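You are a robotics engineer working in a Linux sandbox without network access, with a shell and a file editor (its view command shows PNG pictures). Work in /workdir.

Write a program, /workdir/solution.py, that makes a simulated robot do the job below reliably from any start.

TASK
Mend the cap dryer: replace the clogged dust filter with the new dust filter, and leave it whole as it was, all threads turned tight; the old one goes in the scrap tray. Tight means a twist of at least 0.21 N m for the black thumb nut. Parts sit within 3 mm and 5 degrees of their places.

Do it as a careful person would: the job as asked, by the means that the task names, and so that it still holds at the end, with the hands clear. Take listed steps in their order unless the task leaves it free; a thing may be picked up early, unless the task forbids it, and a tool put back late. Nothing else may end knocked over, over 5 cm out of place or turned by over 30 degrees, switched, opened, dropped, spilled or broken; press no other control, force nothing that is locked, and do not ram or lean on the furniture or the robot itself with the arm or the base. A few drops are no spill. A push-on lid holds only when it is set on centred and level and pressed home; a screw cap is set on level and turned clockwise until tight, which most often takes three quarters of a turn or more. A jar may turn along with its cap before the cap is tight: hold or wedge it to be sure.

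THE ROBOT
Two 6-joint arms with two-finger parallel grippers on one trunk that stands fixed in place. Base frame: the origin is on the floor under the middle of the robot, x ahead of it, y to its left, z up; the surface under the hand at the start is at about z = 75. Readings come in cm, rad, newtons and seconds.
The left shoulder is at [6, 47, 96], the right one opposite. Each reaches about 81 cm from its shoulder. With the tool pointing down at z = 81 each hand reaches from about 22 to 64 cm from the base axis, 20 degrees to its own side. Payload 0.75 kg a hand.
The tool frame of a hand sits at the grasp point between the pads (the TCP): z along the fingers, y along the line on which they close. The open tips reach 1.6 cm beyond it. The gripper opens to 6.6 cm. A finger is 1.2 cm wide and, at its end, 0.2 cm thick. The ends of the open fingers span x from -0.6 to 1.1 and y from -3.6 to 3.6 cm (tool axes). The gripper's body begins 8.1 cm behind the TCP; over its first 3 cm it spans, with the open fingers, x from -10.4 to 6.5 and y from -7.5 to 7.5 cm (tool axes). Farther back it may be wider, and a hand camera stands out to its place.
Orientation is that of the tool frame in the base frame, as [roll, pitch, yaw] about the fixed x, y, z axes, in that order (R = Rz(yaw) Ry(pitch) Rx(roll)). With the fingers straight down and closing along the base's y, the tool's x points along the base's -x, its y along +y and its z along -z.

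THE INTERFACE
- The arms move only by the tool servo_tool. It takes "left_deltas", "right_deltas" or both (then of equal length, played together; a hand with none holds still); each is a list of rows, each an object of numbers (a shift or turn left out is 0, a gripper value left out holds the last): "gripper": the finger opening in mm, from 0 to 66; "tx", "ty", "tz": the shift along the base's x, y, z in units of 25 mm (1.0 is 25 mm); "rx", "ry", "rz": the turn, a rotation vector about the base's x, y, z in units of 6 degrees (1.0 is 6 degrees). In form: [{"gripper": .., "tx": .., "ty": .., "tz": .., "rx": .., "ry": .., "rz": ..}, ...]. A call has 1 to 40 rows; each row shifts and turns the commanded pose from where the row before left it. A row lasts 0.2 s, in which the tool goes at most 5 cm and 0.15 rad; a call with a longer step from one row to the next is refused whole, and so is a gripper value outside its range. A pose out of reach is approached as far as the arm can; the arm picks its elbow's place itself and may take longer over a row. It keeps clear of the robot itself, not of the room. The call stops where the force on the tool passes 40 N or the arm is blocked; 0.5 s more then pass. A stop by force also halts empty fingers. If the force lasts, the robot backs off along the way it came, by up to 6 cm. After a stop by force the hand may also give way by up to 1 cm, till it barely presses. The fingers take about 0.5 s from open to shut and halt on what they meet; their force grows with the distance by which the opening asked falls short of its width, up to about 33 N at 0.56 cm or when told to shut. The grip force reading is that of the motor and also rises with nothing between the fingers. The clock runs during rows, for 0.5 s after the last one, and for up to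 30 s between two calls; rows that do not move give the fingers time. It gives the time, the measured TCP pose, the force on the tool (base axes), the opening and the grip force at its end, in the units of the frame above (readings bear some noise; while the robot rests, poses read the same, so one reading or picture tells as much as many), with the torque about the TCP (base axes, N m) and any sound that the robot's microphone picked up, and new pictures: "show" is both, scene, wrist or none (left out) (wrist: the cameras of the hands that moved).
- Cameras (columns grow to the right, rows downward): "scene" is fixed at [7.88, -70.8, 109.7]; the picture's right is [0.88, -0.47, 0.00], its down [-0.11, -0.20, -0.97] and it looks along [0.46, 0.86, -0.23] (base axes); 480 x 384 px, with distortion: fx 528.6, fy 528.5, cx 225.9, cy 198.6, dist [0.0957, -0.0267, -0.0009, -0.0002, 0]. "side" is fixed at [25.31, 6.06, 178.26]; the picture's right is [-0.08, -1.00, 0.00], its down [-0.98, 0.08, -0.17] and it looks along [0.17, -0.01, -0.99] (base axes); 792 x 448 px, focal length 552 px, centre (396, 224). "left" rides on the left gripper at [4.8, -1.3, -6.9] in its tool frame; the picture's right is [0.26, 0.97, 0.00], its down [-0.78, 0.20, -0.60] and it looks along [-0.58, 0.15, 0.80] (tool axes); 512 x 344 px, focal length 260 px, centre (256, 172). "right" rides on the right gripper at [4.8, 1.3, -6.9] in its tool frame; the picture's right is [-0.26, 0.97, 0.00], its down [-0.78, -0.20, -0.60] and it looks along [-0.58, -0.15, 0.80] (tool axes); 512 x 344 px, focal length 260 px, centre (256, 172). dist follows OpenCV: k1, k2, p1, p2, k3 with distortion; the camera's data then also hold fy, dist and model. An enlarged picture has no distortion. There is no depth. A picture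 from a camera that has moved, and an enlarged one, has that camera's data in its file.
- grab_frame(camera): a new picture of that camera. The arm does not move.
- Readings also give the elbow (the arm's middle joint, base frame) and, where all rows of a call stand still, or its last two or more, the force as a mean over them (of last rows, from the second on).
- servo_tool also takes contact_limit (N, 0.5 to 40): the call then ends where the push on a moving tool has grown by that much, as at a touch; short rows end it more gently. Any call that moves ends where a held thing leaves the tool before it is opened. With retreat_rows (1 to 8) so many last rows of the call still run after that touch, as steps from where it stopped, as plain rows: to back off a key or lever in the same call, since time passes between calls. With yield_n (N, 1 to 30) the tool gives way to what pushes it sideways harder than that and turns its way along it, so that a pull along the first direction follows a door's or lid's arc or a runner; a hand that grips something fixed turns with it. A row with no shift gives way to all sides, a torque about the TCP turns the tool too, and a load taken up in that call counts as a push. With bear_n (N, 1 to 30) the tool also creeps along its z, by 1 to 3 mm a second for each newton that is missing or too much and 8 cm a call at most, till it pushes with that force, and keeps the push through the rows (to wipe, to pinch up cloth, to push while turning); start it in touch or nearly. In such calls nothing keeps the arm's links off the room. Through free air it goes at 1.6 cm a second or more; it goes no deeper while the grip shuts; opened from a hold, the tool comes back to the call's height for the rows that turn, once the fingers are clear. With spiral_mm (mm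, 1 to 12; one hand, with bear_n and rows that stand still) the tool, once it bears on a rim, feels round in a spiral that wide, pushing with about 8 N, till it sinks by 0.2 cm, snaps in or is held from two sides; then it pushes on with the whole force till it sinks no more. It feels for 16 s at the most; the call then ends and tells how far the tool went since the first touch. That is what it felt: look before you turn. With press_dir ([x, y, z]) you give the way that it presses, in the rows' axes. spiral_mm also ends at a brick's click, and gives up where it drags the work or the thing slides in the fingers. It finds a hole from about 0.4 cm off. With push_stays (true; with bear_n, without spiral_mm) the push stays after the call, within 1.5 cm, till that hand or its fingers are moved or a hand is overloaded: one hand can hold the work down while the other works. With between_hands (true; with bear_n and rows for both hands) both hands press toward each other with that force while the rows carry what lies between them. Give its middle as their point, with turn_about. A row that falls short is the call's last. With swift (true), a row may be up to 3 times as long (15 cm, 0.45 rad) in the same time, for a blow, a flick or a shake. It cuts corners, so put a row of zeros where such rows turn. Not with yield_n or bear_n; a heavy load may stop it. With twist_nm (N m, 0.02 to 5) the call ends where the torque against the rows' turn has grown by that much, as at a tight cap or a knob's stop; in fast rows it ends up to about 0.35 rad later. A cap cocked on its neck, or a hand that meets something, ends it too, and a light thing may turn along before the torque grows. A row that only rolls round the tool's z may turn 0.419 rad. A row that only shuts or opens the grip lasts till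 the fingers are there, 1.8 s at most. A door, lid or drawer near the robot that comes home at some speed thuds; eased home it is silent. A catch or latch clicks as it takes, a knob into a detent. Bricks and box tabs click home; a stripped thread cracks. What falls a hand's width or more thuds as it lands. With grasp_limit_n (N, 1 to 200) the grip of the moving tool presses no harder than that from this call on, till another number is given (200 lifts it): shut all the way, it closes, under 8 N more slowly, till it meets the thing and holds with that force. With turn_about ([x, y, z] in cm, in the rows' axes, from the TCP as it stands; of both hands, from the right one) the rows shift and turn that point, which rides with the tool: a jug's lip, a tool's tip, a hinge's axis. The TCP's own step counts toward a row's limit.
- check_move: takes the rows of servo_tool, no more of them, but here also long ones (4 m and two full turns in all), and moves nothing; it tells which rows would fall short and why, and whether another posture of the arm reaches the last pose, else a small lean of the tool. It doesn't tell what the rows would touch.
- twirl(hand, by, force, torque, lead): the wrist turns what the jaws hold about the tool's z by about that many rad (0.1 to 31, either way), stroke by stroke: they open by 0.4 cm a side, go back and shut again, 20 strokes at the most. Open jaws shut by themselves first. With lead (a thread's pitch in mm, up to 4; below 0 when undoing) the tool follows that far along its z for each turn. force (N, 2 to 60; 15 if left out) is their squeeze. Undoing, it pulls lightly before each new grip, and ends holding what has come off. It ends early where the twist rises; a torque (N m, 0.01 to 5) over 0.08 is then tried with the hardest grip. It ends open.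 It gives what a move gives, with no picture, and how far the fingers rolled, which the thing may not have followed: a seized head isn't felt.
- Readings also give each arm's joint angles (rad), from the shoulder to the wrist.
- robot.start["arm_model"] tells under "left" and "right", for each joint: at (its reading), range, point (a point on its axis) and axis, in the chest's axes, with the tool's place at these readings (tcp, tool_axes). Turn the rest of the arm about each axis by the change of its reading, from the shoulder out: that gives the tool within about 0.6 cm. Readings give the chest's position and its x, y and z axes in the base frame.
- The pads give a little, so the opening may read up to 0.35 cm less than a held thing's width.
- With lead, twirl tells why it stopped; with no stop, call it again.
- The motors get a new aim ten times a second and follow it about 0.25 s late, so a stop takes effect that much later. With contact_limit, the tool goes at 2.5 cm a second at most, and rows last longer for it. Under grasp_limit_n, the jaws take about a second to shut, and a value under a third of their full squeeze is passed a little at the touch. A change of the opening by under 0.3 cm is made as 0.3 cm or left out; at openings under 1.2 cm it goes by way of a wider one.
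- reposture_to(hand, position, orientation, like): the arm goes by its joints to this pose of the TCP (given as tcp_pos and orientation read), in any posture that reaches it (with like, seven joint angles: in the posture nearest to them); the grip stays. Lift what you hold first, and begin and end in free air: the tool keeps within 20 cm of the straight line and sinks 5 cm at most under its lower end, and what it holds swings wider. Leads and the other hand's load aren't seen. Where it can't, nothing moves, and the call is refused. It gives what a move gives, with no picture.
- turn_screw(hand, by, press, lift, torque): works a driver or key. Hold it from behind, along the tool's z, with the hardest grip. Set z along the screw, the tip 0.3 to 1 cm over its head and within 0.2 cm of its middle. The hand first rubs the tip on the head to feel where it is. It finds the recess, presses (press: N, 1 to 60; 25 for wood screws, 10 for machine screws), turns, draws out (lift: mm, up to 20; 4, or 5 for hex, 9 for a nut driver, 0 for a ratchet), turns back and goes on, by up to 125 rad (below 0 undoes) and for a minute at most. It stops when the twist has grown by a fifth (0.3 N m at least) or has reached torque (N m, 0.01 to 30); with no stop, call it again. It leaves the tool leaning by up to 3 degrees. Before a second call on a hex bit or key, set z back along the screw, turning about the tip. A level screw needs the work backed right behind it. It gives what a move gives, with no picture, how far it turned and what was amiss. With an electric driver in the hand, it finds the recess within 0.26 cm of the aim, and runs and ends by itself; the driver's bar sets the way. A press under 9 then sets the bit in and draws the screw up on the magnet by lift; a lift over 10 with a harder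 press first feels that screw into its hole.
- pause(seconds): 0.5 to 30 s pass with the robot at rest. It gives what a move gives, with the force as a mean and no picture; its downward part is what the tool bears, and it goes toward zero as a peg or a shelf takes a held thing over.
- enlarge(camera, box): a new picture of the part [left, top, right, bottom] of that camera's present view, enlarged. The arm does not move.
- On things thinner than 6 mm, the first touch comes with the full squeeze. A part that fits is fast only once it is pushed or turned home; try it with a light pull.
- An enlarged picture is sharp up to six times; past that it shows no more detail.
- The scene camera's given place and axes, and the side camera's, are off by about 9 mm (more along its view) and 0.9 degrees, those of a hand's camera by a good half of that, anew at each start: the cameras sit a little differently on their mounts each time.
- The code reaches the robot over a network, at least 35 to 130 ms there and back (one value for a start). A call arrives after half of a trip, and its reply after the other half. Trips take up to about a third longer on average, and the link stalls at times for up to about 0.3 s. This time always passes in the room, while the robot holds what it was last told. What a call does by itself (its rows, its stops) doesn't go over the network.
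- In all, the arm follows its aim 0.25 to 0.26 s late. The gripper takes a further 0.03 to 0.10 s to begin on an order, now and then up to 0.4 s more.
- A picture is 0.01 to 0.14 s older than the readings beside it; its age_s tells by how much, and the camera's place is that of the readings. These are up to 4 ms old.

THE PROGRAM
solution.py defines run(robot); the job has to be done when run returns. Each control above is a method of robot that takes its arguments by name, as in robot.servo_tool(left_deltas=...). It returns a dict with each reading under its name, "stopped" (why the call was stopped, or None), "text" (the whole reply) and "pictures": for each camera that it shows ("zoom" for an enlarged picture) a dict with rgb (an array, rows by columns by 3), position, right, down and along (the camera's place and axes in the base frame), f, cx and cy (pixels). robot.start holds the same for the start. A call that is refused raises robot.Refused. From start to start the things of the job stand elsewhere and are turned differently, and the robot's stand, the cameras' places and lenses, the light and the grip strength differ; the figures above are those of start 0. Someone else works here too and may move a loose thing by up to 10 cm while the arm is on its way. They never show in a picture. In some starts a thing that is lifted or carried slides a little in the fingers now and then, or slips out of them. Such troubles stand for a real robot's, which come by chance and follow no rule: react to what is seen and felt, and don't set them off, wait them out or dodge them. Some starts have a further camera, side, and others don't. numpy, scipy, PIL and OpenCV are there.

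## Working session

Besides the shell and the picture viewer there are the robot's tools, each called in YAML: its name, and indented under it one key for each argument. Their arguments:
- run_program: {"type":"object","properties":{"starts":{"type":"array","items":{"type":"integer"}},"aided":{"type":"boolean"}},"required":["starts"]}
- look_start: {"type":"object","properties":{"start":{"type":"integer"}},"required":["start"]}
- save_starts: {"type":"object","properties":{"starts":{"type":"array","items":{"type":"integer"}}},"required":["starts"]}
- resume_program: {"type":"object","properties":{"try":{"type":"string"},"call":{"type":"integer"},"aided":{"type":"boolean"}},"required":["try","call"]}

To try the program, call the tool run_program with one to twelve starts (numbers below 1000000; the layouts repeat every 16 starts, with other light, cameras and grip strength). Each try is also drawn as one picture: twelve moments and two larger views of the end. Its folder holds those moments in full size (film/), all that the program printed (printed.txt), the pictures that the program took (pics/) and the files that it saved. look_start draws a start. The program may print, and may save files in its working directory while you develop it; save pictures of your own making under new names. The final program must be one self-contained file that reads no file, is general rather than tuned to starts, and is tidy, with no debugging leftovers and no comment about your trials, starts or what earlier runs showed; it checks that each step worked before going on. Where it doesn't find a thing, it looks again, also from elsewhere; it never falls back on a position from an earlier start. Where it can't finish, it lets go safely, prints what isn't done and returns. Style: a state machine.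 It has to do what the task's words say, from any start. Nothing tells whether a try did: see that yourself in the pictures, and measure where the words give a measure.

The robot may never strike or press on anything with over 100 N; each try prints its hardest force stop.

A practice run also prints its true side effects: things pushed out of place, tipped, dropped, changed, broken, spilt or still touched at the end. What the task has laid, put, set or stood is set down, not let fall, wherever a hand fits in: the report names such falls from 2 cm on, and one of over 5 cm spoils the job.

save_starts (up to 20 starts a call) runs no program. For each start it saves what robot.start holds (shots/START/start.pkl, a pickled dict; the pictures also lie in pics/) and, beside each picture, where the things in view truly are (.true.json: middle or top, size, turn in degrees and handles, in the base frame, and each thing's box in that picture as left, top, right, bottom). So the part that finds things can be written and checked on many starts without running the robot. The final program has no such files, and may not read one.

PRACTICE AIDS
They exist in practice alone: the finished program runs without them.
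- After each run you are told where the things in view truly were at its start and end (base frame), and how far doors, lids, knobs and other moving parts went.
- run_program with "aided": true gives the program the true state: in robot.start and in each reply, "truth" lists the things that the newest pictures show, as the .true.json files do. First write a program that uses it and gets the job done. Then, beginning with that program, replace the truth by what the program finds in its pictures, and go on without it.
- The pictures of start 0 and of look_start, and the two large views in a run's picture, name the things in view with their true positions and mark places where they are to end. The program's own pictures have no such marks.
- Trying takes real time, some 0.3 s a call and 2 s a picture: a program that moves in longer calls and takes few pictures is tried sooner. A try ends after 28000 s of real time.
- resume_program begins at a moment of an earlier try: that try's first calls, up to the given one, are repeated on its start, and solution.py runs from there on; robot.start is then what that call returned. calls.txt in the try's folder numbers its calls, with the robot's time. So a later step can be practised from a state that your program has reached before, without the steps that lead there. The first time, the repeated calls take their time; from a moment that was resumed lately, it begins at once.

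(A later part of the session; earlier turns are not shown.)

```bash
cd /workdir; cat src/h_parts.py src/i_plan.py
```

```text
# ---------------------------------------------------------------- the dryer's parts, and what stands round them

BOARD_TOP = 75.8
BOARD_HALF = np.array([17.5, 32.0])
TRAY = [Box(6.25, 6.25, 0.0, 2.5)]
TRAY_FLOOR = 0.4

STUD_X = 8.2
BASE = Box(10.5, 5.75, 0.25, 5.5, 0.7)
POST = Cylinder(0.37, 5.5, 11.5, drawn="")
STUDS = {x: Cylinder(0.3, 5.5, 7.0, x, "st") for x in (-STUD_X, STUD_X)}


class Site(enum.Enum):
    DRYER, BOARD, TRAY, HAND, ASTRAY = range(5)


class Part:
    """A part that is gripped across an upright round handle, width wide, at the height grip above its foot.

    Coming down to its seat, its foot is free of the dryer down to clear and meets a pin or a hole at entry.
    """

    round, yaw_cost = True, 0.5

    def __init__(self, name, seat_x, seat_z):
        self.name, self.seat = name, shift(seat_x, 0.0, seat_z)
        self.site, self.pose = Site.DRYER, None

    @property
    def gape(self):
        return self.width + 1.6


class Disc(Part):
    width, entry, clear = 2.08, 11.5, 13.0

    def __init__(self, name, seat_z, thickness, inner):
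        super().__init__(name, 0.0, seat_z)
        self.grip, self.top = thickness + 0.85, thickness + 1.3
        self.hull = [Cylinder(3.585, 0.0, thickness), Cylinder(1.1, thickness, self.top, drawn="ts")]
        self.solids = self.hull + [Ring(inner, thickness), Ring(0.44, self.top)]


class Hood(Part):
    round, yaw_cost = False, math.inf
    width, grip, top, entry, clear = 3.45, 11.2, 13.5, 7.2, 13.0
    hull = [Cylinder(4.17, 0.0, 7.0), Cylinder(1.8, 7.0, 12.7, drawn="sb"), Cylinder(1.55, 12.7, 13.5, drawn="t"),
            Box(9.68, 1.5, 0.0, 0.5, top_only=True)]
    solids = hull + [Ring(1.38, 13.5), Ring(0.37, 0.5, STUD_X), Ring(0.37, 0.5, -STUD_X)]


class Cage(Part):
    yaw_cost = 1.5
    width, grip, top, entry, clear = 2.01, 6.8, 7.8, 15.2, 20.3
    hull = [Cylinder(7.7, 0.0, 2.5), Cylinder(6.3, 2.5, 4.6), Cylinder(4.2, 4.6, 5.95), Cylinder(1.03, 5.95, 7.8)]
    solids = [Ring(7.68, 0.6), Ring(7.18, 0.6), Cylinder(2.18, 5.5, 5.95, drawn="t"), hull[-1]]


class Nut(Part):
    yaw_cost = 0.0
    width, grip, top, entry, clear = 2.5, 1.0, 1.4, 7.2, 9.5
    hull = [Cylinder(1.37, 0.35, 1.4)]
    solids = hull + [Ring(0.33, 1.4)]
    tight_z, loose_z, thread_turns = 6.0, 6.6, 6.2

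    def __init__(self, name, seat_x):
        super().__init__(name, seat_x, self.tight_z)
        self.threaded = self.tight = True

    def lies_at(self, z):
        self.seat = shift(self.seat[0, 3], 0.0, z)


class Bench:
    """Where everything is."""

    def __init__(self, belief):
        self.belief, self.board, self.tray = belief, None, None
        self.cage, self.hood = Cage("dome cage", 0.0, 13.4), Hood("air hood", 0.0, 5.5)
        self.nuts = [Nut("first thumb nut", -STUD_X), Nut("second thumb nut", STUD_X)]
        self.guard, self.charcoal = Disc("filter guard", 10.0, 0.4, 3.25), Disc("charcoal filter", 8.0, 0.7, 3.36)
        self.clogged, self.fresh = Disc("clogged dust filter", 5.5, 1.2, 3.36), Disc("new dust filter", 5.5, 1.2, 3.36)
        self.fresh.site = None
        self.parts = [self.cage, *self.nuts, self.hood, self.guard, self.charcoal, self.clogged, self.fresh]

    @property
    def dryer(self):
        return self.belief.dryer

    def pose_of(self, part):
        return self.dryer @ part.seat if part.site is Site.DRYER else part.pose

    def lift_from(self, part, T, site):
        """How far the part has to rise from the pose T to be free."""
        if site is Site.DRYER or (site is Site.ASTRAY and T[2, 3] > BOARD_TOP + 4):
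            return max(2.5, self.dryer[2, 3] + part.clear - T[2, 3])
        return 5.0 if site is Site.TRAY else 2.5

    def standing(self, but=None):
        return [part for part in self.parts if part.site not in (None, Site.HAND) and part is not but]

    def screens(self, but=None):
        """What may hide a thing from a camera."""
        return [Placed([BASE], self.dryer)] + [Placed(p.solids, self.pose_of(p)) for p in self.standing(but)]

    def dryer_model(self, but=None):
        """The solids by which the dryer is known in a picture, and the things that only hide it."""
        outer = [p for p in (self.cage, self.hood, *self.nuts) if p.site is Site.DRYER and p is not but]
        studs = [STUDS[nut.seat[0, 3]] for nut in self.nuts if nut.site is not Site.DRYER]
        return ([BASE, *studs] + [Placed(p.solids, p.seat) for p in outer],
                [Placed(p.solids, self.pose_of(p)) for p in self.standing() if p not in outer])

    def obstacles(self, but=None, tray=True):
        things = [Placed([BASE, POST, *STUDS.values()], self.dryer)]
        things += [Placed(part.hull, self.pose_of(part)) for part in self.standing(but)]
        return things + ([Placed(TRAY, self.tray)] if tray else [])

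    def room_at(self, points, but=None, tray=True):
        """The distance from each point to the nearest thing. Off the board it allows for boxes and a leaflet."""
        if self.board is None:
            return points[..., 2] - (BOARD_TOP + 23.0)
        x, y, z = np.moveaxis(apply(inv(self.board), points), -1, 0)
        beside = corner_distance(BOARD_HALF[1] + 2.0 - np.abs(y), z - 11.0)
        behind = corner_distance(BOARD_HALF[0] + 3.5 + 0.25 * z - x, z - 26.0)
        return np.minimum.reduce([z, beside, behind] + [thing.distance(points) for thing in self.obstacles(but, tray)])

    def margin_at(self, points):
        """How far each point lies within the board's edge."""
        return (BOARD_HALF - np.abs(apply(inv(self.board), points)[..., :2])).min(axis=-1)
# ---------------------------------------------------------------- planning

HEADINGS = around(24)
LEANS = np.radians(np.arange(-35, 36, 5))
STROKE_HEIGHT = 1.0   # of the pads above a nut's foot
NUT_GAPE = 3.8


def skin_of(part):
    return np.vstack([solid.skin() for solid in part.hull])


class Planner:
    """Chooses postures, grasps, places and routes by their cost; what can't be done costs infinitely much."""

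    def __init__(self, bench):
        self.bench = bench

    def arm_room(self, arm, q, **leaving_out):
        """The least distance of the gripper's body, wrist and forearm from anything, for each posture."""
        _, elbow, wrist, tool = arm.chain.frames(q)
        limbs = np.concatenate([apply(wrist, np.outer((0, 3, 6), UP)),
                                apply(elbow, np.outer((0, 7, 14, 20, 25), UP))], axis=-2)
        return np.minimum(self.bench.room_at(apply(tool, arm.body), **leaving_out).min(axis=-1),
                          self.bench.room_at(limbs, **leaving_out).min(axis=-1) - 4.0)

    def pose_cost(self, arm, tools, opening, **leaving_out):
        """The cost of standing at each of the tool poses."""
        q = arm.chain.solve(tools)
        cost = arm.chain.strain(q)
        open_to = np.isfinite(cost)
        if open_to.any():
            body = self.arm_room(arm, q[open_to], **leaving_out)
            fingers = self.bench.room_at(apply(tools[open_to], finger_points(opening)), **leaving_out).min(axis=-1)
            cost[open_to] += np.where((body > 0.45) & (fingers > 0.12), 2 * np.maximum(1.5 - body, 0) ** 2, np.inf)
        return cost

    def place_cost(self, arm, part, poses, holds, site):
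        """The cost of lifting the part from poses, or lowering it to them; holds are its poses in the tool frame."""
        tools = poses @ inv(holds)
        lift = self.bench.lift_from(part, poses.reshape(-1, 4, 4)[0], site)
        return np.maximum(*(self.pose_cost(arm, shift(z=z) @ tools, part.gape, but=part, tray=site is not Site.TRAY)
                            for z in (0.0, lift)))

    def blur(self, arm, part, tool, hold):
        """How badly a picture from this pose would show the held part's place over the dryer."""
        camera, held = arm.camera_at(tool, part.width), Placed(part.solids, tool @ hold)
        solids, others = self.bench.dryer_model(but=part)
        bars = [Placed(part.hull, held.T)] + [other for other in others if other.solids is not part.solids]
        prior = spread_of(0.4, 0.4, 0.2, 0.01, 0.01, 0.04)
        dryer = camera.expected_spread(Placed(solids, self.bench.dryer), prior, bars)
        own = camera.expected_spread(held, prior)
        return tuple(math.sqrt(s[0, 0] + s[1, 1] + (0 if part.round and s is own else STUD_X ** 2 * s[5, 5]))
                     for s in (dryer, own))

    def with_sight(self, arm, part, cost, poses, holds):
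        """The costs with that of the view added, for the cheapest of the ways to hold the part over its seat."""
        poses, holds = (np.broadcast_to(T, cost.shape + (4, 4)).reshape(-1, 4, 4) for T in (poses, holds))
        total, lift = np.full(cost.size, np.inf), shift(z=part.clear - part.seat[2, 3])
        for k in np.argsort(cost, axis=None)[:120]:
            if cost.flat[k] < total.min() + (0 if part.round else 3):
                dryer, own = self.blur(arm, part, lift @ poses[k] @ inv(holds[k]), holds[k])
                total[k] = cost.flat[k] + min(4 * dryer, 1.0) + 10 * own
        return total.reshape(cost.shape)

    def grasps(self, arm, part, site):
        """The ways for the arm to take the part to the site, as (cost, hold), the cheapest first."""
        holds = inv(shift(z=part.grip) @ pointing_down(HEADINGS[:, None], LEANS) @ shift(*-PADS))
        here = self.bench.pose_of(part)
        fits = Placed(part.hull, np.eye(4)).distance(apply(inv(holds), arm.body)).min(axis=-1) > 0.5
        cost = np.where(fits, 4 * LEANS ** 2, np.inf) + self.place_cost(arm, part, here, holds, part.site)
        if site is not Site.BOARD:
            there = self.place_cost(arm, part, self.goal(part, site), holds, site)
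            cost = cost + np.minimum(there, there.min(axis=0) + (part.yaw_cost if site is Site.DRYER else 0))
        if not part.round:
            cost = self.with_sight(arm, part, cost, self.goal(part, Site.DRYER), holds)
        cost, holds = cost.ravel(), holds.reshape(-1, 4, 4)
        return [(cost[k], holds[k]) for k in np.argsort(cost)[:12] if np.isfinite(cost[k])]

    def goal(self, part, site):
        return self.bench.dryer @ part.seat if site is Site.DRYER else self.bench.tray @ shift(z=TRAY_FLOOR)

    def places(self, part, site, taker):
        """The poses that the part may take at the site, with their costs."""
        if site is Site.BOARD:
            return self.free_spots(part, taker)
        turned = part.yaw_cost if site is Site.DRYER else 0.0
        return self.goal(part, site) @ spin("z", HEADINGS), np.where(HEADINGS == 0, 0.0, turned)

    def placing(self, arm, part, hold, site, poses, cost):
        """The cost and the pose of the best of these places for the held part."""
        rough = cost + arm.chain.strain(arm.chain.solve(poses @ inv(hold)))
        likely = np.argsort(rough)[:400]
        poses, cost = poses[likely], cost[likely] + self.place_cost(arm, part, poses[likely], hold, site)
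        if site is Site.DRYER:
            cost = self.with_sight(arm, part, cost, poses, hold)
        return cost.min(), poses[cost.argmin()]

    def free_spots(self, part, taker):
        """Poses on the board where the part may wait till the taker fetches it, with their costs."""
        bench, skin = self.bench, skin_of(part)
        x, y = grid(span(-16, 16, 1.5), span(-30.5, 30.5, 1.5)).T
        spots = shift(*apply(bench.board, np.c_[x, y, 0 * x]).T[:2], BOARD_TOP)
        poses = spots[:, None] @ spin("z", HEADINGS)
        points = apply(poses[:, :1 if part.round else None], skin[skin[:, 2] == skin[:, 2].min()] * (1, 1, 0) + 0.4 * UP)
        room = np.minimum.reduce([thing.distance(points).min(axis=-1) for thing in bench.obstacles(but=part)])
        centre = np.minimum.reduce([thing.distance(spots[:, :3, 3] + 0.4 * UP) for thing in bench.obstacles(but=part)])
        margin = bench.margin_at(points).min(axis=-1)
        free = (room > 1.5) & (margin > 1.0) & (centre[:, None] > max(skin[:, 1].max() + 1.5, 4.5))
        cost = np.where(free, 0.15 * np.maximum(4.5 - room, 0) ** 2 + 0.2 * np.maximum(2.5 - margin, 0) ** 2, np.inf)
        if part.top > 9:
            for T in (bench.dryer, bench.tray, bench.pose_of(bench.fresh)):
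                cost += 0.03 * np.maximum(17 - np.linalg.norm(spots[:, :2, 3] - T[:2, 3], axis=-1), 0)[:, None] ** 2
        away = taker.chain.shoulder - spots[:, :3, 3]
        leans = LEANS[LEANS >= 0]
        tools = shift(z=part.grip + 3) @ spots[:, None] @ pointing_down(np.arctan2(away[:, 1:2], away[:, :1]), leans)
        reach = (taker.chain.strain(taker.chain.solve(tools @ shift(*-PADS))) + 4 * leans ** 2).min(axis=1)
        cost = cost + (reach + 0.015 * np.linalg.norm(spots[:, :3, 3] - bench.dryer[:3, 3], axis=-1))[:, None]
        return poses.reshape(-1, 4, 4), np.broadcast_to(cost, poses.shape[:2]).ravel()

    def transfer(self, arms, part, site, busy):
        """The arm, hold, site and taker for the part's next move; by way of the board if no arm does it alone."""
        ways = [(site, None)] + [(Site.BOARD, taker) for taker in self.takers(arms, part, site)]
        for target, taker in ways:
            best = (np.inf,)
            for arm in sorted(arms, key=lambda arm: arm is not busy):
                grasps = self.grasps(arm, part, target)
                places = self.places(part, target, taker or arm) if grasps else None
                for cost, hold in grasps:
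                    cost += 0.5 * (arm is not busy)
                    if cost + places[1].min() + 0.5 < best[0]:
                        cost += self.placing(arm, part, hold, target, *places)[0]
                        best = (cost, arm, hold) if cost < best[0] else best
            if np.isfinite(best[0]):
                return best[1], best[2], target, taker or best[1]
        raise Trouble("no arm can move the %s" % part.name)

    def takers(self, arms, part, site):
        """The arms that could put the part at the site, the handiest first."""
        if site is Site.BOARD:
            return []
        holds = inv(shift(z=part.grip) @ pointing_down(HEADINGS[:, None], LEANS) @ shift(*-PADS))
        costs = {arm: (self.place_cost(arm, part, self.goal(part, site), holds, site) + 4 * LEANS ** 2).min()
                 for arm in arms}
        return sorted((arm for arm in arms if np.isfinite(costs[arm])), key=costs.get)

    def strokes(self, arms, nut, busy):
        """The arm, the tool's pose in the dryer's frame at mid-stroke, and the sweep, for turning the nut."""
        rolls, leans = around(60), np.radians([0, 4, 8, 11, 14, 17, 20])
        tools = (shift(nut.seat[0, 3], 0, nut.tight_z + STROKE_HEIGHT) @ pointing_down(around(16)[:, None], leans)
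                 )[:, :, None] @ spin("z", rolls) @ shift(z=-PADS[2])
        best = (np.inf,)
        for arm in arms:
            cost = self.pose_cost(arm, self.bench.dryer @ tools, NUT_GAPE, but=nut)
            cost = np.maximum(cost, arm.chain.strain(arm.chain.solve(shift(z=1.0) @ self.bench.dryer @ tools)))
            cost += 30 * tools[..., 2, 1] ** 2 + 25 * leans[:, None] ** 2 + 0.5 * (arm is not busy)
            above = np.maximum(*(self.pose_cost(arm, shift(z=z) @ self.bench.dryer @ tools[:, :, ::2], NUT_GAPE)
                                 for z in (1.5, 3.0))).repeat(2, axis=-1)
            worst = cost
            for half in range(1, 8):
                worst = np.maximum.reduce([worst, np.roll(cost, half, axis=-1), np.roll(cost, -half, axis=-1)])
                total = worst + 0.3 * above + 11.0 / half
                if half > 1 and total.min() < best[0]:
                    best = (total.min(), arm, tools.reshape(-1, 4, 4)[total.argmin()], 2 * rolls[half])
        if not np.isfinite(best[0]):
            raise Trouble("no arm can turn the %s" % nut.name)
        return best[1:]

    def peek(self, arm, part, hold, seat):
        """A pose near the seat from which the dryer shows well beside the held part."""
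        over = shift(z=part.clear - part.seat[2, 3]) @ seat @ inv(hold)
        moves = [(0.0, 0.0, 0.0)] + [(r * math.cos(a), r * math.sin(a), z) for a in around(8)
                                     for r, z in ((3.5, 1.0), (7.0, 1.0), (11.0, 1.0))]
        tools = shift(*np.transpose(moves)) @ over
        cost = self.pose_cost(arm, tools, part.width) + 0.04 * np.linalg.norm(moves, axis=1)
        cost[1:][self.bench.room_at(apply(tools[1:] @ hold, skin_of(part))).min(axis=-1) < 1.4] = np.inf
        for k in np.flatnonzero(np.isfinite(cost)):
            cost[k] += 10 * self.blur(arm, part, tools[k], hold)[0]
        return tools[cost.argmin()]

    def viewpoint(self, arm, point, height, used=()):
        """A pose from which the camera looks down on the point from that height, unlike the poses used so far."""
        tools = pointing_down(HEADINGS[:, None], LEANS).reshape(-1, 4, 4)
        rays = tools[:, :3, :3] @ arm.camera_at(np.eye(4), WIDE_OPEN).rays((256, 135))
        eyes = point + rays * (height / np.minimum(rays[:, 2:], -0.2))
        tools[:, :3, 3] = eyes - tools[:, :3, :3] @ arm.mount[:3, 3]
        cost = self.pose_cost(arm, tools, WIDE_OPEN) + 8 * (1 + unit(rays)[:, 2])
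        cost += 0.15 * np.abs(arm.chain.solve(tools) - arm.posture)[:, 5]
        cost[self.bench.room_at(apply(tools, PADS)) < 4.0] = np.inf
        for T in used:
            cost += 2 * np.exp(-wrap(yaw_of(tools) - yaw_of(T)) ** 2)
        if not np.isfinite(cost.min()):
            raise Trouble("the %s hand can't get a view" % arm.name)
        return tools[cost.argmin()]

    def raised(self, arm, T, z):
        """Poses within reach with the pads at that height: one that leans further than T, one drawn inwards."""
        chain, T = arm.chain, shift(z=z - apply(T, PADS)[2]) @ T
        inward = unit((chain.shoulder - T[:3, 3]) * (1, 1, 0))
        steps, turn = np.arange(25)[:, None], np.cross(UP, inward)
        leaning = np.array([nudged(T, np.r_[0, 0, 0, 0.03 * k * turn]) for k in steps])
        drawn = shift(*(0.7 * steps * inward).T) @ T
        return [poses[(chain.strain(chain.solve(poses)) + 0.1 * steps[:, 0]).argmin()] for poses in (leaning, drawn)]

    def above(self, arm, T, rise, opening):
        """The tool so far above T, or as near to that as the arm can stand."""
        tools = np.array([shift(z=rise) @ T] + self.raised(arm, T, apply(T, PADS)[2] + rise))
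        return tools[(self.pose_cost(arm, tools, opening) + (0.0, 0.7, 1.5)).argmin()]

    def route(self, arm, goal, opening, part=None, hold=None):
        """Tool poses that lead to the goal well clear of everything, no higher than need be."""
        points = finger_points(opening)
        if part:
            points = np.vstack([points, apply(hold, skin_of(part))])
        start = arm.T
        low, high = sorted(apply(T, PADS)[2] for T in (start, goal))
        ways = [[goal]]
        for z in [low, high] + list(np.arange(high + 2, max(high + 5, BOARD_TOP + 36), 2.0)):
            for A, B in zip(self.raised(arm, start, max(z, apply(start, PADS)[2])),
                            self.raised(arm, goal, max(z, apply(goal, PADS)[2]))):
                ways.append([T for T, end in ((A, start), (B, goal)) if norm(twist_between(T, end)) > 0.3] + [goal])
        best = (np.inf,)
        for way in ways:
            q = arm.chain.solve(np.array([start] + way))
            tools = np.concatenate([arm.chain.path(a, b, 1.0) for a, b in zip(q, q[1:])])
            q = arm.chain.solve(tools)
            room = np.minimum(self.arm_room(arm, q), self.bench.room_at(apply(tools, points)).min(axis=-1))
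            strain = np.minimum(arm.chain.strain(q), 30)
            length = np.linalg.norm(np.diff(tools[:, :3, 3], axis=0), axis=1).sum()
            cost = 0.04 * length + 0.2 * len(way) + 0.3 * (np.maximum(2.5 - room, 0) ** 2).sum() + 0.02 * strain.sum()
            if room.min() > min(0.5, room[0] - 0.2, room[-1] - 0.2) and cost < best[0]:
                best = (cost, way)
        if not np.isfinite(best[0]):
            raise Trouble("the %s hand finds no clear way" % arm.name)
        return best[1]
```

```bash
cd /workdir; cat src/d_hand.py src/e_chain.py dev/harness.py dev/exp2.py dev/off.py dev/strk.py dev/tau.py tools/build.py
```

```text
# ---------------------------------------------------------------- the gripper

TIP_FRAME = shift(0.27, 0.0, 1.5) @ spin("y", 0.062)   # between the finger tips, in the tool frame
PADS = apply(TIP_FRAME, (0.0, 0.0, -0.4))              # where the pads bear


def pointing_down(heading, lean):
    """The tool with its camera towards heading, leaning that way."""
    return spin("z", heading) @ spin("x", math.pi) @ spin("y", -np.asarray(lean))


def finger_edges(opening):
    """Samples of the three straight edges of each finger that stand against the background."""
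    rows, y = [], opening / 2
    for s in (-1, 1):
        inner, outer = np.array([-0.273, s * 0.089, -1]), np.array([0.273, s * 0.423, -1])
        near, far = np.array([0.497, s * (y + 0.222), 0]), np.array([-0.497, s * y, 0])
        rows += [line_samples((-0.42, s * y, 0), (0.42, s * y, 0), (0, -0.3 * s, 1), 0.1),
                 line_samples(far + 0.15 * inner, far + 3.3 * inner, (-1, -0.3 * s, 0), 0.15),
                 line_samples(near + 0.15 * outer, near + 3.3 * outer, (1, 0.5 * s, 0), 0.15)]
    return carried(TIP_FRAME, stack(rows))


def finger_screen(T, opening):
    """What the fingers hide from their camera."""
    solids, y = [], opening / 2
    for s in (-1, 1):
        solids.append(Convex([(0, 0, 1, 0), (0, 0, -1, 5.2), (1, 0, 0.273, 0.5), (-1, 0, 0.273, 0.5),
                              (0, -s, -0.089, -y), (0, s, 0.423, y + 0.23)]))
        solids.append(Convex([(0, 0, 1, -4.9), (0, 0, -1, 9), (1, 0, 0, 2.6), (-1, 0, 0, 2.4),
                              (1, 0, 1, -3.1), (0, -s, 0, -y - 0.4), (0, s, 0, y + 2.4)]))
    return Placed(solids, T @ TIP_FRAME)


def finger_points(opening):
    """Points along the fingers' corners, in the tool frame."""
    h, sx, sy, outer = grid((0, 0.7, 1.5, 2.5, 4, 5.5, 7.5), (-1, 1), (-1, 1), (0, 1)).T
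    y = opening / 2 + np.where(outer, np.minimum(0.23 + 0.423 * h, 2.4), 0.089 * h)
    return apply(TIP_FRAME, np.c_[sx * (0.5 + 0.273 * h), sy * y, -h])


def body_points(side):
    """Points on the gripper's rail, motor and camera, in the tool frame."""
    boxes = [Box(2.5, 7.5, -11.5, -8.1), Box(3.95, 2.4, -14.0, -8.3, x=-6.45),
             Box(2.1, 1.25, -10.0, -6.3, x=4.6, y=-1.45 * side)]
    return np.vstack([box.skin() for box in boxes])


def nominal_mount(side):
    along = unit(np.array([-0.577, side * 0.153, 0.802]))
    right = unit(np.cross(along, UP))
    return pose((4.77, -side * 1.26, -7.0), np.c_[right, np.cross(along, right), along])


def fit_mount(shots, nominal):
    """The camera's pose in the tool frame, fitted to the fingers in (picture, opening) pairs."""
    views = [(View(picture, nominal), finger_edges(opening)) for picture, opening in shots]
    moves = grid(*[span(-1.44, 1.44, 0.12)] * 3)
    score = -0.02 * (moves ** 2).sum(axis=1)
    for view, rows in views:
        rows, light = rows[::2], np.log(view.tones[..., 0])
        normals = view.normals(rows)[1]
        pixels = view.project(rows[None, :, :3] - moves[:, None])[0]
        contrast = view.sample(pixels + 3 * normals, light) - view.sample(pixels - 3 * normals, light)
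        score += np.clip(contrast, -0.3, 0.3).mean(axis=1)
    fit, weight = Fit(shift(*moves[score.argmax()]) @ nominal), inv(spread_of(0.5, 0.5, 0.5, 0.006, 0.006, 0.006))
    for reach in (8, 5, 3, 2, 2):
        measures = []
        for view, rows in views:
            view.T = fit.T
            rows = rows[view.shows(rows[:, :3])]
            pixels, normals = view.normals(rows)
            measures.append((-view.slopes(rows[:, :3], normals, view.eye),
                             *view.nearest_edges(pixels, normals, reach, brighter_outside=True)))
        fit = fit_step(measures, reach, twist_between(fit.T, nominal), weight, fit.T)
    return fit
# ---------------------------------------------------------------- arm kinematics

MOVING = [0, 1, 3, 4, 5, 6]   # the entries of a seven-angle reading that are joints


class Chain:
    """A turret, two links and a spherical wrist. Angles and poses may come in arrays."""

    def __init__(self, model, chest):
        at, points = np.array(model["at"], float)[MOVING], np.array(model["point"], float)[MOVING]
        self.limits = np.array(model["range"], float)[MOVING]
        self.sense = float(np.sign(model["axis"][0][2]))
        self.shoulder = points[1] + chest
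        upper = points[2] - points[1]
        self.upper, self.fore, self.hand = norm(upper), norm(points[4] - points[2]), norm(model["tcp"] - points[4])
        self.crook = math.atan2((spin("z", -self.sense * at[0])[:3, :3] @ upper)[0], upper[2]) - at[1]

    def frames(self, q):
        """The poses of the turret, the elbow, the wrist and the tool."""
        turn, lift, fold, roll, pitch, twist = np.moveaxis(q, -1, 0)
        turret = shift(*self.shoulder) @ spin("z", self.sense * turn)
        elbow = turret @ spin("y", lift + self.crook) @ shift(z=self.upper) @ spin("y", fold - self.crook)
        wrist = elbow @ shift(z=self.fore) @ spin("z", self.sense * roll) @ spin("y", pitch)
        return turret, elbow, wrist, wrist @ spin("z", self.sense * twist) @ shift(z=self.hand)

    def forward(self, q):
        return self.frames(q)[3]

    def jacobian(self, q):
        turret, elbow, wrist, tool = self.frames(q)
        axes = np.array([self.sense * UP, turret[:3, 1], turret[:3, 1],
                         self.sense * elbow[:3, 2], wrist[:3, 1], self.sense * wrist[:3, 2]])
        points = np.array([frame[:3, 3] for frame in (turret, turret, elbow, wrist, wrist, wrist)])
        return np.vstack([np.cross(axes, tool[:3, 3] - points).T, axes.T])

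    def wrist_of(self, T):
        return T[..., :3, 3] - self.hand * T[..., :3, 2]

    def solve(self, T):
        """The elbow-up joint angles for T; the arm is stretched towards a pose that is too far."""
        x, y, z = np.moveaxis(self.wrist_of(T) - self.shoulder, -1, 0)
        a, b, turn = self.upper, self.fore, np.arctan2(y, x)
        fold = np.arccos(np.clip((x * x + y * y + z * z - a * a - b * b) / (2 * a * b), -1, 1))
        lift = np.arctan2(np.hypot(x, y), z) - np.arctan2(b * np.sin(fold), a + b * np.cos(fold))
        R = spin("y", -lift - fold) @ spin("z", -turn) @ T
        return np.stack([self.sense * turn, lift - self.crook, fold + self.crook,
                         self.sense * np.arctan2(R[..., 1, 2], R[..., 0, 2]), np.arccos(np.clip(R[..., 2, 2], -1, 1)),
                         self.sense * np.arctan2(R[..., 2, 1], -R[..., 2, 0])], axis=-1)

    def strain(self, q):
        """How awkward a posture is: 0 for an easy one, infinite near a joint's end or a singularity."""
        room = np.minimum(q - self.limits[:, 0], self.limits[:, 1] - q)
        spare = np.stack([room[..., 1], room[..., 2], 2 * room[..., 4], room[..., 5], q[..., 2] - self.crook - 0.1,
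                          q[..., 4] - 0.2, 1.5 - np.abs(q[..., 3])], axis=-1)
        return np.where((spare > 0.1).all(axis=-1), (8 * np.maximum(0.55 - spare, 0) ** 2).sum(axis=-1), np.inf)

    def path(self, start, goal, step):
        """Tool poses between two postures, at most step apart; the wrist goes straight and its joints evenly."""
        A, B = self.forward(start), self.forward(goal)
        change = np.abs(goal - start)
        turn = change[3:].max() + change[0] if change[5] > 1.2 else 1.1 * norm(twist_between(A, B)[3:])
        count = max(1, math.ceil(max(norm(B[:3, 3] - A[:3, 3]) / step, turn / 0.11)))
        share = np.arange(count + 1)[:, None] / count
        poses = self.forward(start + share * (goal - start))
        poses[:, :3, 3] += self.wrist_of(A) + share * (self.wrist_of(B) - self.wrist_of(A)) - self.wrist_of(poses)
        return poses
# ======================= development harness =======================
import sys, pickle, time, io, os, traceback
np.set_printoptions(precision=2, suppress=True, linewidth=200)
RESUME = None; STOP = None; PATCH = None; HOOK = None
_G = globals()
class _P(pickle.Pickler):
    def persistent_id(s, o):
        if isinstance(o, _Rec): return 'robot'
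        if isinstance(o, enum.Enum): return ('enum', type(o).__name__, o.name)
        if isinstance(o, type) and _G.get(o.__name__) is o: return ('class', o.__name__)
class _U(pickle.Unpickler):
    def persistent_load(s, k): return s.robot if k == 'robot' else _G[k[1]][k[2]] if k[0] == 'enum' else _G[k[1]]
def dump(o, path):
    with open(path, 'wb') as f: _P(f).dump(o)
def load(path, robot=None):
    u = _U(open(path, 'rb')); u.robot = robot; return u.load()
class _Rec:
    def __init__(s, robot):
        s.r, s.start, s.Refused, s.n, s.t, s.truth, s.calls = robot, robot.start, robot.Refused, 0, 0.0, {}, open('rows.txt', 'w', buffering=1); s.take(robot.start)
    def take(s, r):
        seen = {}
        for t in r.get('truth', []): seen.setdefault(t['name'], []).append(t)
        s.truth.update(seen); s.t = r.get('t', s.t); s.last = r
    def __getattr__(s, name):
        def f(**kw):
            r = getattr(s.r, name)(**kw); s.n += 1; s.take(r)
            for side in ('left', 'right'):
                if side + '_deltas' in kw:
                    rows = kw[side + '_deltas']; tot = np.sum([[x[k] for k in ('tx', 'ty', 'tz', 'rx', 'ry', 'rz')] for x in rows], axis=0) * ([2.5] * 3 + [6] * 3)
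                    print(s.n, '%.1f' % s.t, side[0], len(rows), tot, rows[-1].get('gripper', ''), {k: v for k, v in kw.items() if 'deltas' not in k} or '', '|', r[side + '_tcp_pos'], 'F', r[side + '_contact_force'], 'M', r[side + '_moment'], 'w', r[side + '_gripper_width'], 'q', r[side + '_joint angles'], r['stopped'] or '', file=s.calls)
            extra = [l for l in r['text'].split('\n') if 'sound' in l.lower()]
            if r['stopped'] or extra: print('    ! call', s.n, r['stopped'], extra)
            if 'bear_n' in kw: print('    bear', kw['bear_n'], kw.get('spiral_mm'), r['text'].split('\n')[0][:260])
            return r
        return f
def fmt(e): return '%s %s' % (np.round(e[:3], 2), np.round(np.degrees(e[3:]), 1))
def bright(rgb, g=1.4): return np.ascontiguousarray(np.clip(255 * (rgb[..., ::-1] / 255.) ** (1 / g), 0, 255).astype(np.uint8))
def overlay(view, things, text=''):
    s = 1.5; im = cv2.resize(bright(view.rgb, 1.5), None, fx=s, fy=s, interpolation=cv2.INTER_CUBIC)
    for k, t in enumerate(things):
        rows = view.outline(t, things[:k] + things[k + 1:])
        for q in view.project(rows[::2, :3])[0]: cv2.circle(im, tuple(np.int32((q * s - .5) * 16)), 14, [(0, 255, 0), (0, 0, 255), (255, 0, 255), (0, 255, 255)][k % 4], -1, cv2.LINE_AA, 4)
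    cv2.putText(im, text, (5, 505), 0, .7, (0, 255, 255), 2); return im
def scene_things(job):
    b = job.bench; things = []
    if b.dryer is not None: things.append(Placed([BASE], b.dryer))
    if job.steps and job.part.site is Site.HAND: things.append(Placed(job.part.solids, job.arm.T @ job.hold))
    if b.dryer is not None: things += [Placed(p.solids, b.pose_of(p)) for p in b.standing()]
    if b.tray is not None: things.append(Placed(TRAY, b.tray))
    return things
def _instrument(job, rec):
    pend = []
    def flush():
        while pend:
            n, v, tag = pend.pop()
            cv2.imwrite('o%04d.jpg' % n, overlay(v, scene_things(job), '%d %s' % (n, tag)), [1, 85])
    look, play = Arm.look, Arm.play
    def look2(a):
        v = look(a); pend.append((rec.n, v, job.state.name)); dump((v, job), 'v%04d.pkl' % rec.n) if KEEP_VIEWS else None; return v
    def play2(a, *args, **kw): flush(); return play(a, *args, **kw)
    Arm.look, Arm.play = look2, play2
    loc, take, last = locate, Belief.take_in, {}
    fe = fit_edges
    def fe2(*a, **k): last['fit'] = f = fe(*a, **k); return f
    def loc2(views, solids, guess, *a, **k):
        t = time.process_time(); fits = loc(views, solids, guess, *a, **k); f = fits[0]
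        if sys._getframe(1).f_code.co_name != 'sight':
            print('    %d %s %.2f/%d' % (rec.n, sys._getframe(1).f_code.co_name, f.share, f.count), fmt(twist_between(guess, f.T)), 'at', f.T[:3, 3], 'tilt %.1f' % np.degrees(tilt_of(f.T)), '%.1fs' % (time.process_time() - t))
        return fits
    def take2(b, arm, *a):
        D, T = b.dryer, arm.T; ok = take(b, arm, *a); f = last['fit']
        print('    %d sight %s %.2f/%d' % (rec.n, 'ok' if ok else 'FAILED', f.share, f.count), 'tool rel', fmt(twist_between(inv(D) @ T, inv(b.dryer) @ arm.T)), 'dryer', b.dryer[:3, 3], '%.1f' % np.degrees(yaw_of(b.dryer)), 'off', np.degrees(arm.offsets).round(1)); return ok
    _G['fit_edges'], _G['locate'], Belief.take_in = fe2, loc2, take2
    fm = fit_mount
    def fm2(shots, nominal):
        f = fm(shots, nominal); print('    mount %.2f' % f.share, fmt(twist_between(nominal, f.T))); return f
    _G['fit_mount'] = fm2
    pd = Arm.press_down
    def pd2(a, *args, **kw):
        T, t = a.T, rec.t; pd(a, *args, **kw); H = a.T @ job.hold
        print('    pressed', fmt(twist_between(T, a.T)), 'part in dryer', (inv(job.bench.dryer) @ H)[:3, 3], 'F', a.force, '%.1fs' % (rec.t - t))
    Arm.press_down = pd2
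    wr = Job.wrench
    def wr2(j, *a):
        r = wr(j, *a); print('    wrench', a, np.array(r)); return r
    Job.wrench = wr2
    st = Planner.strokes
    def st2(p, *a):
        r = st(p, *a); print('    strokes', r[0].name, 'lean %.0f sweep %.2f' % (np.degrees(np.arccos(-r[1][2, 2])), r[2])); return r
    Planner.strokes = st2
    def wrapped(state):
        f = getattr(Job, state.name.lower())
        def g(j):
            if sys._getframe(1).f_code.co_name != 'run': return f(j)
            flush(); dump(j, 's%04d.pkl' % rec.n) if not os.path.exists('s%04d.pkl' % rec.n) else None
            info = ''
            if state is State.APPROACH: info = '%s -> %s lean %.0f' % (j.arm.name, j.site.name, np.degrees(np.arccos(-j.hold[2, 2])))
            if state is State.RECOVER or state is State.GIVE_UP: info = '!!!!!! ' + j.last_trouble
            if state is State.CHOOSE and j.steps:
                nm = j.part.name.replace('new ', '').replace('first', 'black').replace('second', 'black')
                info = [(t['centre'], t['yaw'], t['tilt']) for k in (nm, 'dryer base') for t in rec.truth.get(k, [])] or ''
            print('%d t=%.0f real=%.0f %s %s' % (rec.n, rec.t, time.time() - rec.t0, state.name, j.part.name if j.steps else ''), info)
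            if HOOK: HOOK(j, rec)
            if STOP and STOP(j): return State.END
            return f(j)
        setattr(Job, state.name.lower(), g)
    for state in State:
        if state is not State.END: wrapped(state)
    return flush
KEEP_VIEWS = True
def run(robot):
    out = sys.stdout; sys.stdout = open('log.txt', 'w', buffering=1); rec = _Rec(robot); rec.t0 = time.time()
    try:
        if RESUME:
            job = load(RESUME, rec); rec.n = int(RESUME[-8:-4])
            for a in job.arms: a.take_readings(robot.start) if a.name + '_tcp_pos' in robot.start else None
        else: job = Job(rec)
        flush = _instrument(job, rec)
        if PATCH: PATCH(job, rec)
        job.run(); flush()
    except Exception: traceback.print_exc(file=sys.stdout)
    sys.stdout = out
    lines = open('log.txt').read().split('\n')
    print('\n'.join([l[:200] for l in lines if '!!!' in l or 'wrench (1' in l][:30] + [l[:300] for l in lines[-3:]]))
def nut_seen(j):
    a,nut=j.arm,j.part; v=a.look()
    f=locate(v,nut.solids,j.bench.pose_of(nut),spread_of(.3,.3,.2,.01,.01,.01),j.bench.screens(nut),1.2)[0]
    return f
def trial(j,rec,offset,height,sweep,force,n,recentre=1):
    a,nut=j.arm,j.part
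    print('TRIAL offset',offset,'height',height,'sweep',sweep,'force',force)
    for i in range(n):
        f=nut_seen(j); mid=j.bench.dryer@j.stroke
        ax=np.array([unit(mid[:3,0]*(1,1,0)),unit(mid[:3,1]*(1,1,0)),UP])
        j.belief.dryer=shift(*(f.T-j.bench.pose_of(nut))[:2,3])@j.belief.dryer
        before=ax@(f.T[:3,3]-apply(a.T,(0,0,PADS[2])))
        G=shift(*(-offset*ax[0]))@j.stroke_pose(f.T[2,3]-j.bench.dryer[2,3]+height-1.0,sweep/2)
        a.align(G,0.08,3)
        after=ax@(f.T[:3,3]-apply(a.T,(0,0,PADS[2])))
        st=a.strokes(recentre,-sweep,NUT_GAPE,force)
        if st: a.grip(NUT_GAPE)
        t=rec.truth['black thumb nut']; t=min(t,key=lambda x:norm(np.array(x['centre'])-f.T[:3,3]))
        print('  nut %.2f'%f.share,'abs',ax@f.T[:3,3],'rel found',before,'rel set',after,'truth',t['centre'],t['yaw'],st or '')
def PATCH(j,rec):
    j.choose(); j.straddle()
    j.wind(0.35,-0.4,FIRM_GRIP,(6.0,6.0))
    for t in TRIALS: trial(j,rec,*t)
    j.state=State.END
import sys,glob,json
sys.path[:0]=['/workdir/tools']
import build
exec(compile(build.source()+'\n'+open('/workdir/dev/harness.py').read(),'all','exec'))
from mont import mont
def truth(n):
    seen={}
    for f in glob.glob(f'/workdir/shots/{n%16}/pics/*.true.json'):
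        for t in json.load(open(f))['things']: seen[t['name']]=t
    def P(name,dy=0): return upright(*seen[name]['centre'][:2],BOARD_TOP,np.radians(seen[name]['yaw']+dy))
    return dict(dryer=P('dryer base'),board=P('cap dryer board',90),tray=P('scrap tray'),fresh=P('dust filter'))
def views(run): return [(int(f[-8:-4]),)+load(f) for f in sorted(glob.glob(f'/workdir/runs/{run}/v*.pkl'))]
def fresh_view(v):
    w=View(dict(rgb=v.rgb,f=v.f,cx=v.centre[0],cy=v.centre[1]),v.T,v.screens); return w
exec(open('/workdir/dev/tau.py').read().split("if __name__")[0])
run,k0,k1=sys.argv[1],int(sys.argv[2]),int(sys.argv[3])
v,job=load(f'/workdir/runs/{run}/v{k0:04d}.pkl'); a=job.arm; nut=job.bench.pose_of(job.part)
for r in rows(run):
    if k0<r['n']<=k1:
        T=a.chain.forward(r['q']+a.offsets); T[:3,3]+=r['p']-a.chain.forward(r['q'])[:3,3]
        mid=job.bench.dryer@job.stroke
        P=apply(T,(0,0,PADS[2])); e=P-nut[:3,3]
        ax=np.array([unit(mid[:3,0]*(1,1,0)),unit(mid[:3,1]*(1,1,0)),UP])
        print(r['n'],r['k'],r['opt'][:32],'axis pt - nut (mid x,y,z)',ax@e,'roll %.2f'%yaw_of(inv(mid)@T),'F',r['F'],r['w'],r['stop'][:18])
exec(open('/workdir/dev/off.py').read())
import re,types
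def rows(run):
    out=[]
    for l in open(f'/workdir/runs/{run}/rows.txt'):
        m=re.match(r'(\d+) (\S+) (\w) (\d+) \[(.*?)\](.*?)\| (\[.*?\]) F (\[.*?\]) M (\[.*?\]) w (\S+) q (\[.*?\]) ?(.*)',l)
        out.append(dict(n=int(m[1]),t=float(m[2]),side=m[3],k=int(m[4]),d=np.array(m[5].split(),float),opt=m[6].strip(),p=np.array(eval(m[7])),F=np.array(eval(m[8])),M=np.array(eval(m[9])),w=float(m[10]),q=np.array(eval(m[11]))[MOVING],stop=m[12]))
    return out
start=pickle.load(open('/workdir/shots/4/start.pkl','rb')); A={s[0]:Arm(types.SimpleNamespace(start=start),s) for s in ('left','right')}
if __name__=='__main__':
  for r in rows(sys.argv[1]):
    if int(sys.argv[2])<=r['n']<=int(sys.argv[3]):
        J=A[r['side']].chain.jacobian(r['q']); J[:3]/=100
        tau=J.T@np.r_[r['F'],r['M']]
        print(r['n'],r['k'],r['d'][:3],r['opt'][:40],r['p'],'F',r['F'],'tau',tau,'lever',J[2,1:3],r['w'],r['stop'][:30])
import glob,sys
def source(): return '\n\n'.join(open(f).read() for f in sorted(glob.glob('/workdir/src/*.py')))
if __name__=='__main__':
    s=source()
    for extra in sys.argv[1:]:
        s+='\n\n'+(open(extra).read() if extra.endswith('.py') else extra+'\n')
    open('/workdir/solution.py','w').write(s); compile(s,'solution.py','exec'); print(len(s.split('\n')),'lines')
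```

```bash
cd /workdir; cut -c1-230 runs/032_start3/log.txt | sed 's/ off \[.*//' | grep -v nut_seen | head -70; ls runs/032_start3 | head -20
```

```text
    strokes left lean 11 sweep 1.47
    156 sight ok 0.93/115 tool rel [ 0.05  0.15 -0.  ] [-0.3  0.2  0.2] dryer [36.61 -9.51 75.83] 80.0
    159 sight ok 0.93/123 tool rel [0.   0.01 0.01] [-0.1  0.1 -0. ] dryer [36.64 -9.55 75.83] 80.0
TRIAL offset 0 height 1.0 sweep 1.47 force 8
  nut 0.81 abs [-13.02 -35.87  81.89] rel found [-0.03 -0.04 -0.95] rel set [-0.06  0.02 -1.01] truth [37.8, -1.0, 82.6] 108.0 
  nut 0.80 abs [-13.03 -35.87  81.89] rel found [-0.03  0.06 -0.75] rel set [-0.14 -0.09 -0.94] truth [37.6, -0.8, 82.6] 175.0 
  nut 0.68 abs [-13.12 -35.55  81.9 ] rel found [-0.24  0.21 -0.78] rel set [-0.   -0.05 -1.01] truth [37.5, -0.7, 82.6] -96.0 
  nut 0.73 abs [-13.14 -35.51  81.94] rel found [-0.04 -0.05 -0.79] rel set [ 0.    0.05 -1.03] truth [37.6, -0.7, 82.6] -24.0 
  nut 0.76 abs [-13.18 -35.53  81.92] rel found [-0.13  0.19 -1.25] rel set [-0.02  0.02 -1.08] truth [37.6, -0.7, 82.6] 41.0 
  nut 0.76 abs [-13.19 -35.51  81.98] rel found [ 0.07 -0.03 -0.9 ] rel set [ 0.07 -0.03 -0.9 ] truth [37.5, -0.7, 82.7] 130.0 
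  nut 0.75 abs [-13.21 -35.51  81.98] rel found [ 0.08 -0.03 -0.65] rel set [-0.02  0.1  -1.17] truth [37.5, -0.7, 82.7] -145.0 
TRIAL offset 0.2 height 1.0 sweep 1.47 force 8
  nut 0.74 abs [-13.21 -35.47  82.01] rel found [-0.11 -0.27 -0.72] rel set [ 0.33  0.01 -0.97] truth [37.5, -0.6, 82.7] -62.0 
  nut 0.84 abs [-13.26 -35.39  82.04] rel found [ 0.2  -0.07 -0.75] rel set [ 0.14 -0.03 -0.99] truth [37.4, -0.5, 82.7] 4.0 
  nut 0.82 abs [-13.32 -35.35  82.04] rel found [ 0.02  0.11 -1.15] rel set [ 0.16 -0.04 -0.98] truth [37.2, -0.4, 82.7] 86.0 
  nut 0.86 abs [-13.4  -35.07  82.06] rel found [ 0.1   0.34 -0.96] rel set [ 0.15  0.03 -1.12] truth [37.1, -0.3, 82.8] 177.0 
  nut 0.84 abs [-13.45 -34.95  82.07] rel found [ 0.06 -0.   -1.1 ] rel set [ 0.34 -0.04 -0.95] truth [37.1, -0.2, 82.8] -99.0 
  nut 0.78 abs [-13.46 -34.89  82.1 ] rel found [ 0.   -0.04 -0.52] rel set [ 0.26  0.   -1.13] truth [37.1, -0.2, 82.8] -15.0 
  nut 0.76 abs [-13.49 -34.87  82.12] rel found [ 0.1  -0.11 -0.73] rel set [ 0.32  0.07 -0.95] truth [37.0, -0.1, 82.8] 60.0 
TRIAL offset 0 height 0.7 sweep 1.47 force 8
  nut 0.87 abs [-13.54 -34.78  82.14] rel found [ 0.08  0.07 -0.94] rel set [-0.01 -0.01 -0.65] truth [36.8, 0.0, 82.9] 130.0 
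  nut 0.81 abs [-13.6  -34.5   82.19] rel found [-0.5  -0.12 -0.45] rel set [ 0.05 -0.09 -0.87] truth [36.7, 0.1, 82.9] -143.0 
  nut 0.79 abs [-13.61 -34.46  82.2 ] rel found [-0.22 -0.28 -0.69] rel set [-0.03 -0.01 -0.6 ] truth [36.3, 0.3, 82.9] -57.0 
  nut 0.84 abs [-13.67 -33.96  82.21] rel found [-0.18  0.11 -0.52] rel set [-0.02 -0.05 -0.68] truth [36.1, 0.4, 82.9] 25.0 
  nut 0.82 abs [-13.69 -33.77  82.23] rel found [ 0.04  0.15 -0.72] rel set [ 0.08  0.03 -0.99] truth [36.2, 0.4, 82.9] 100.0 
  nut 0.87 abs [-13.67 -33.82  82.26] rel found [-0.03  0.04 -0.55] rel set [-0.04 -0.   -0.81] truth [36.0, 0.4, 83.0] 174.0 
  nut 0.85 abs [-13.72 -33.62  82.27] rel found [-0.12  0.19 -0.83] rel set [ 0.04  0.02 -0.71] truth [36.0, 0.5, 83.0] -101.0 
calls.txt
film
film.png
log.txt
o0156.jpg
o0159.jpg
o0169.jpg
o0173.jpg
o0179.jpg
o0184.jpg
o0190.jpg
o0194.jpg
o0197.jpg
o0203.jpg
o0209.jpg
o0213.jpg
o0217.jpg
o0221.jpg
o0227.jpg
o0233.jpg
```

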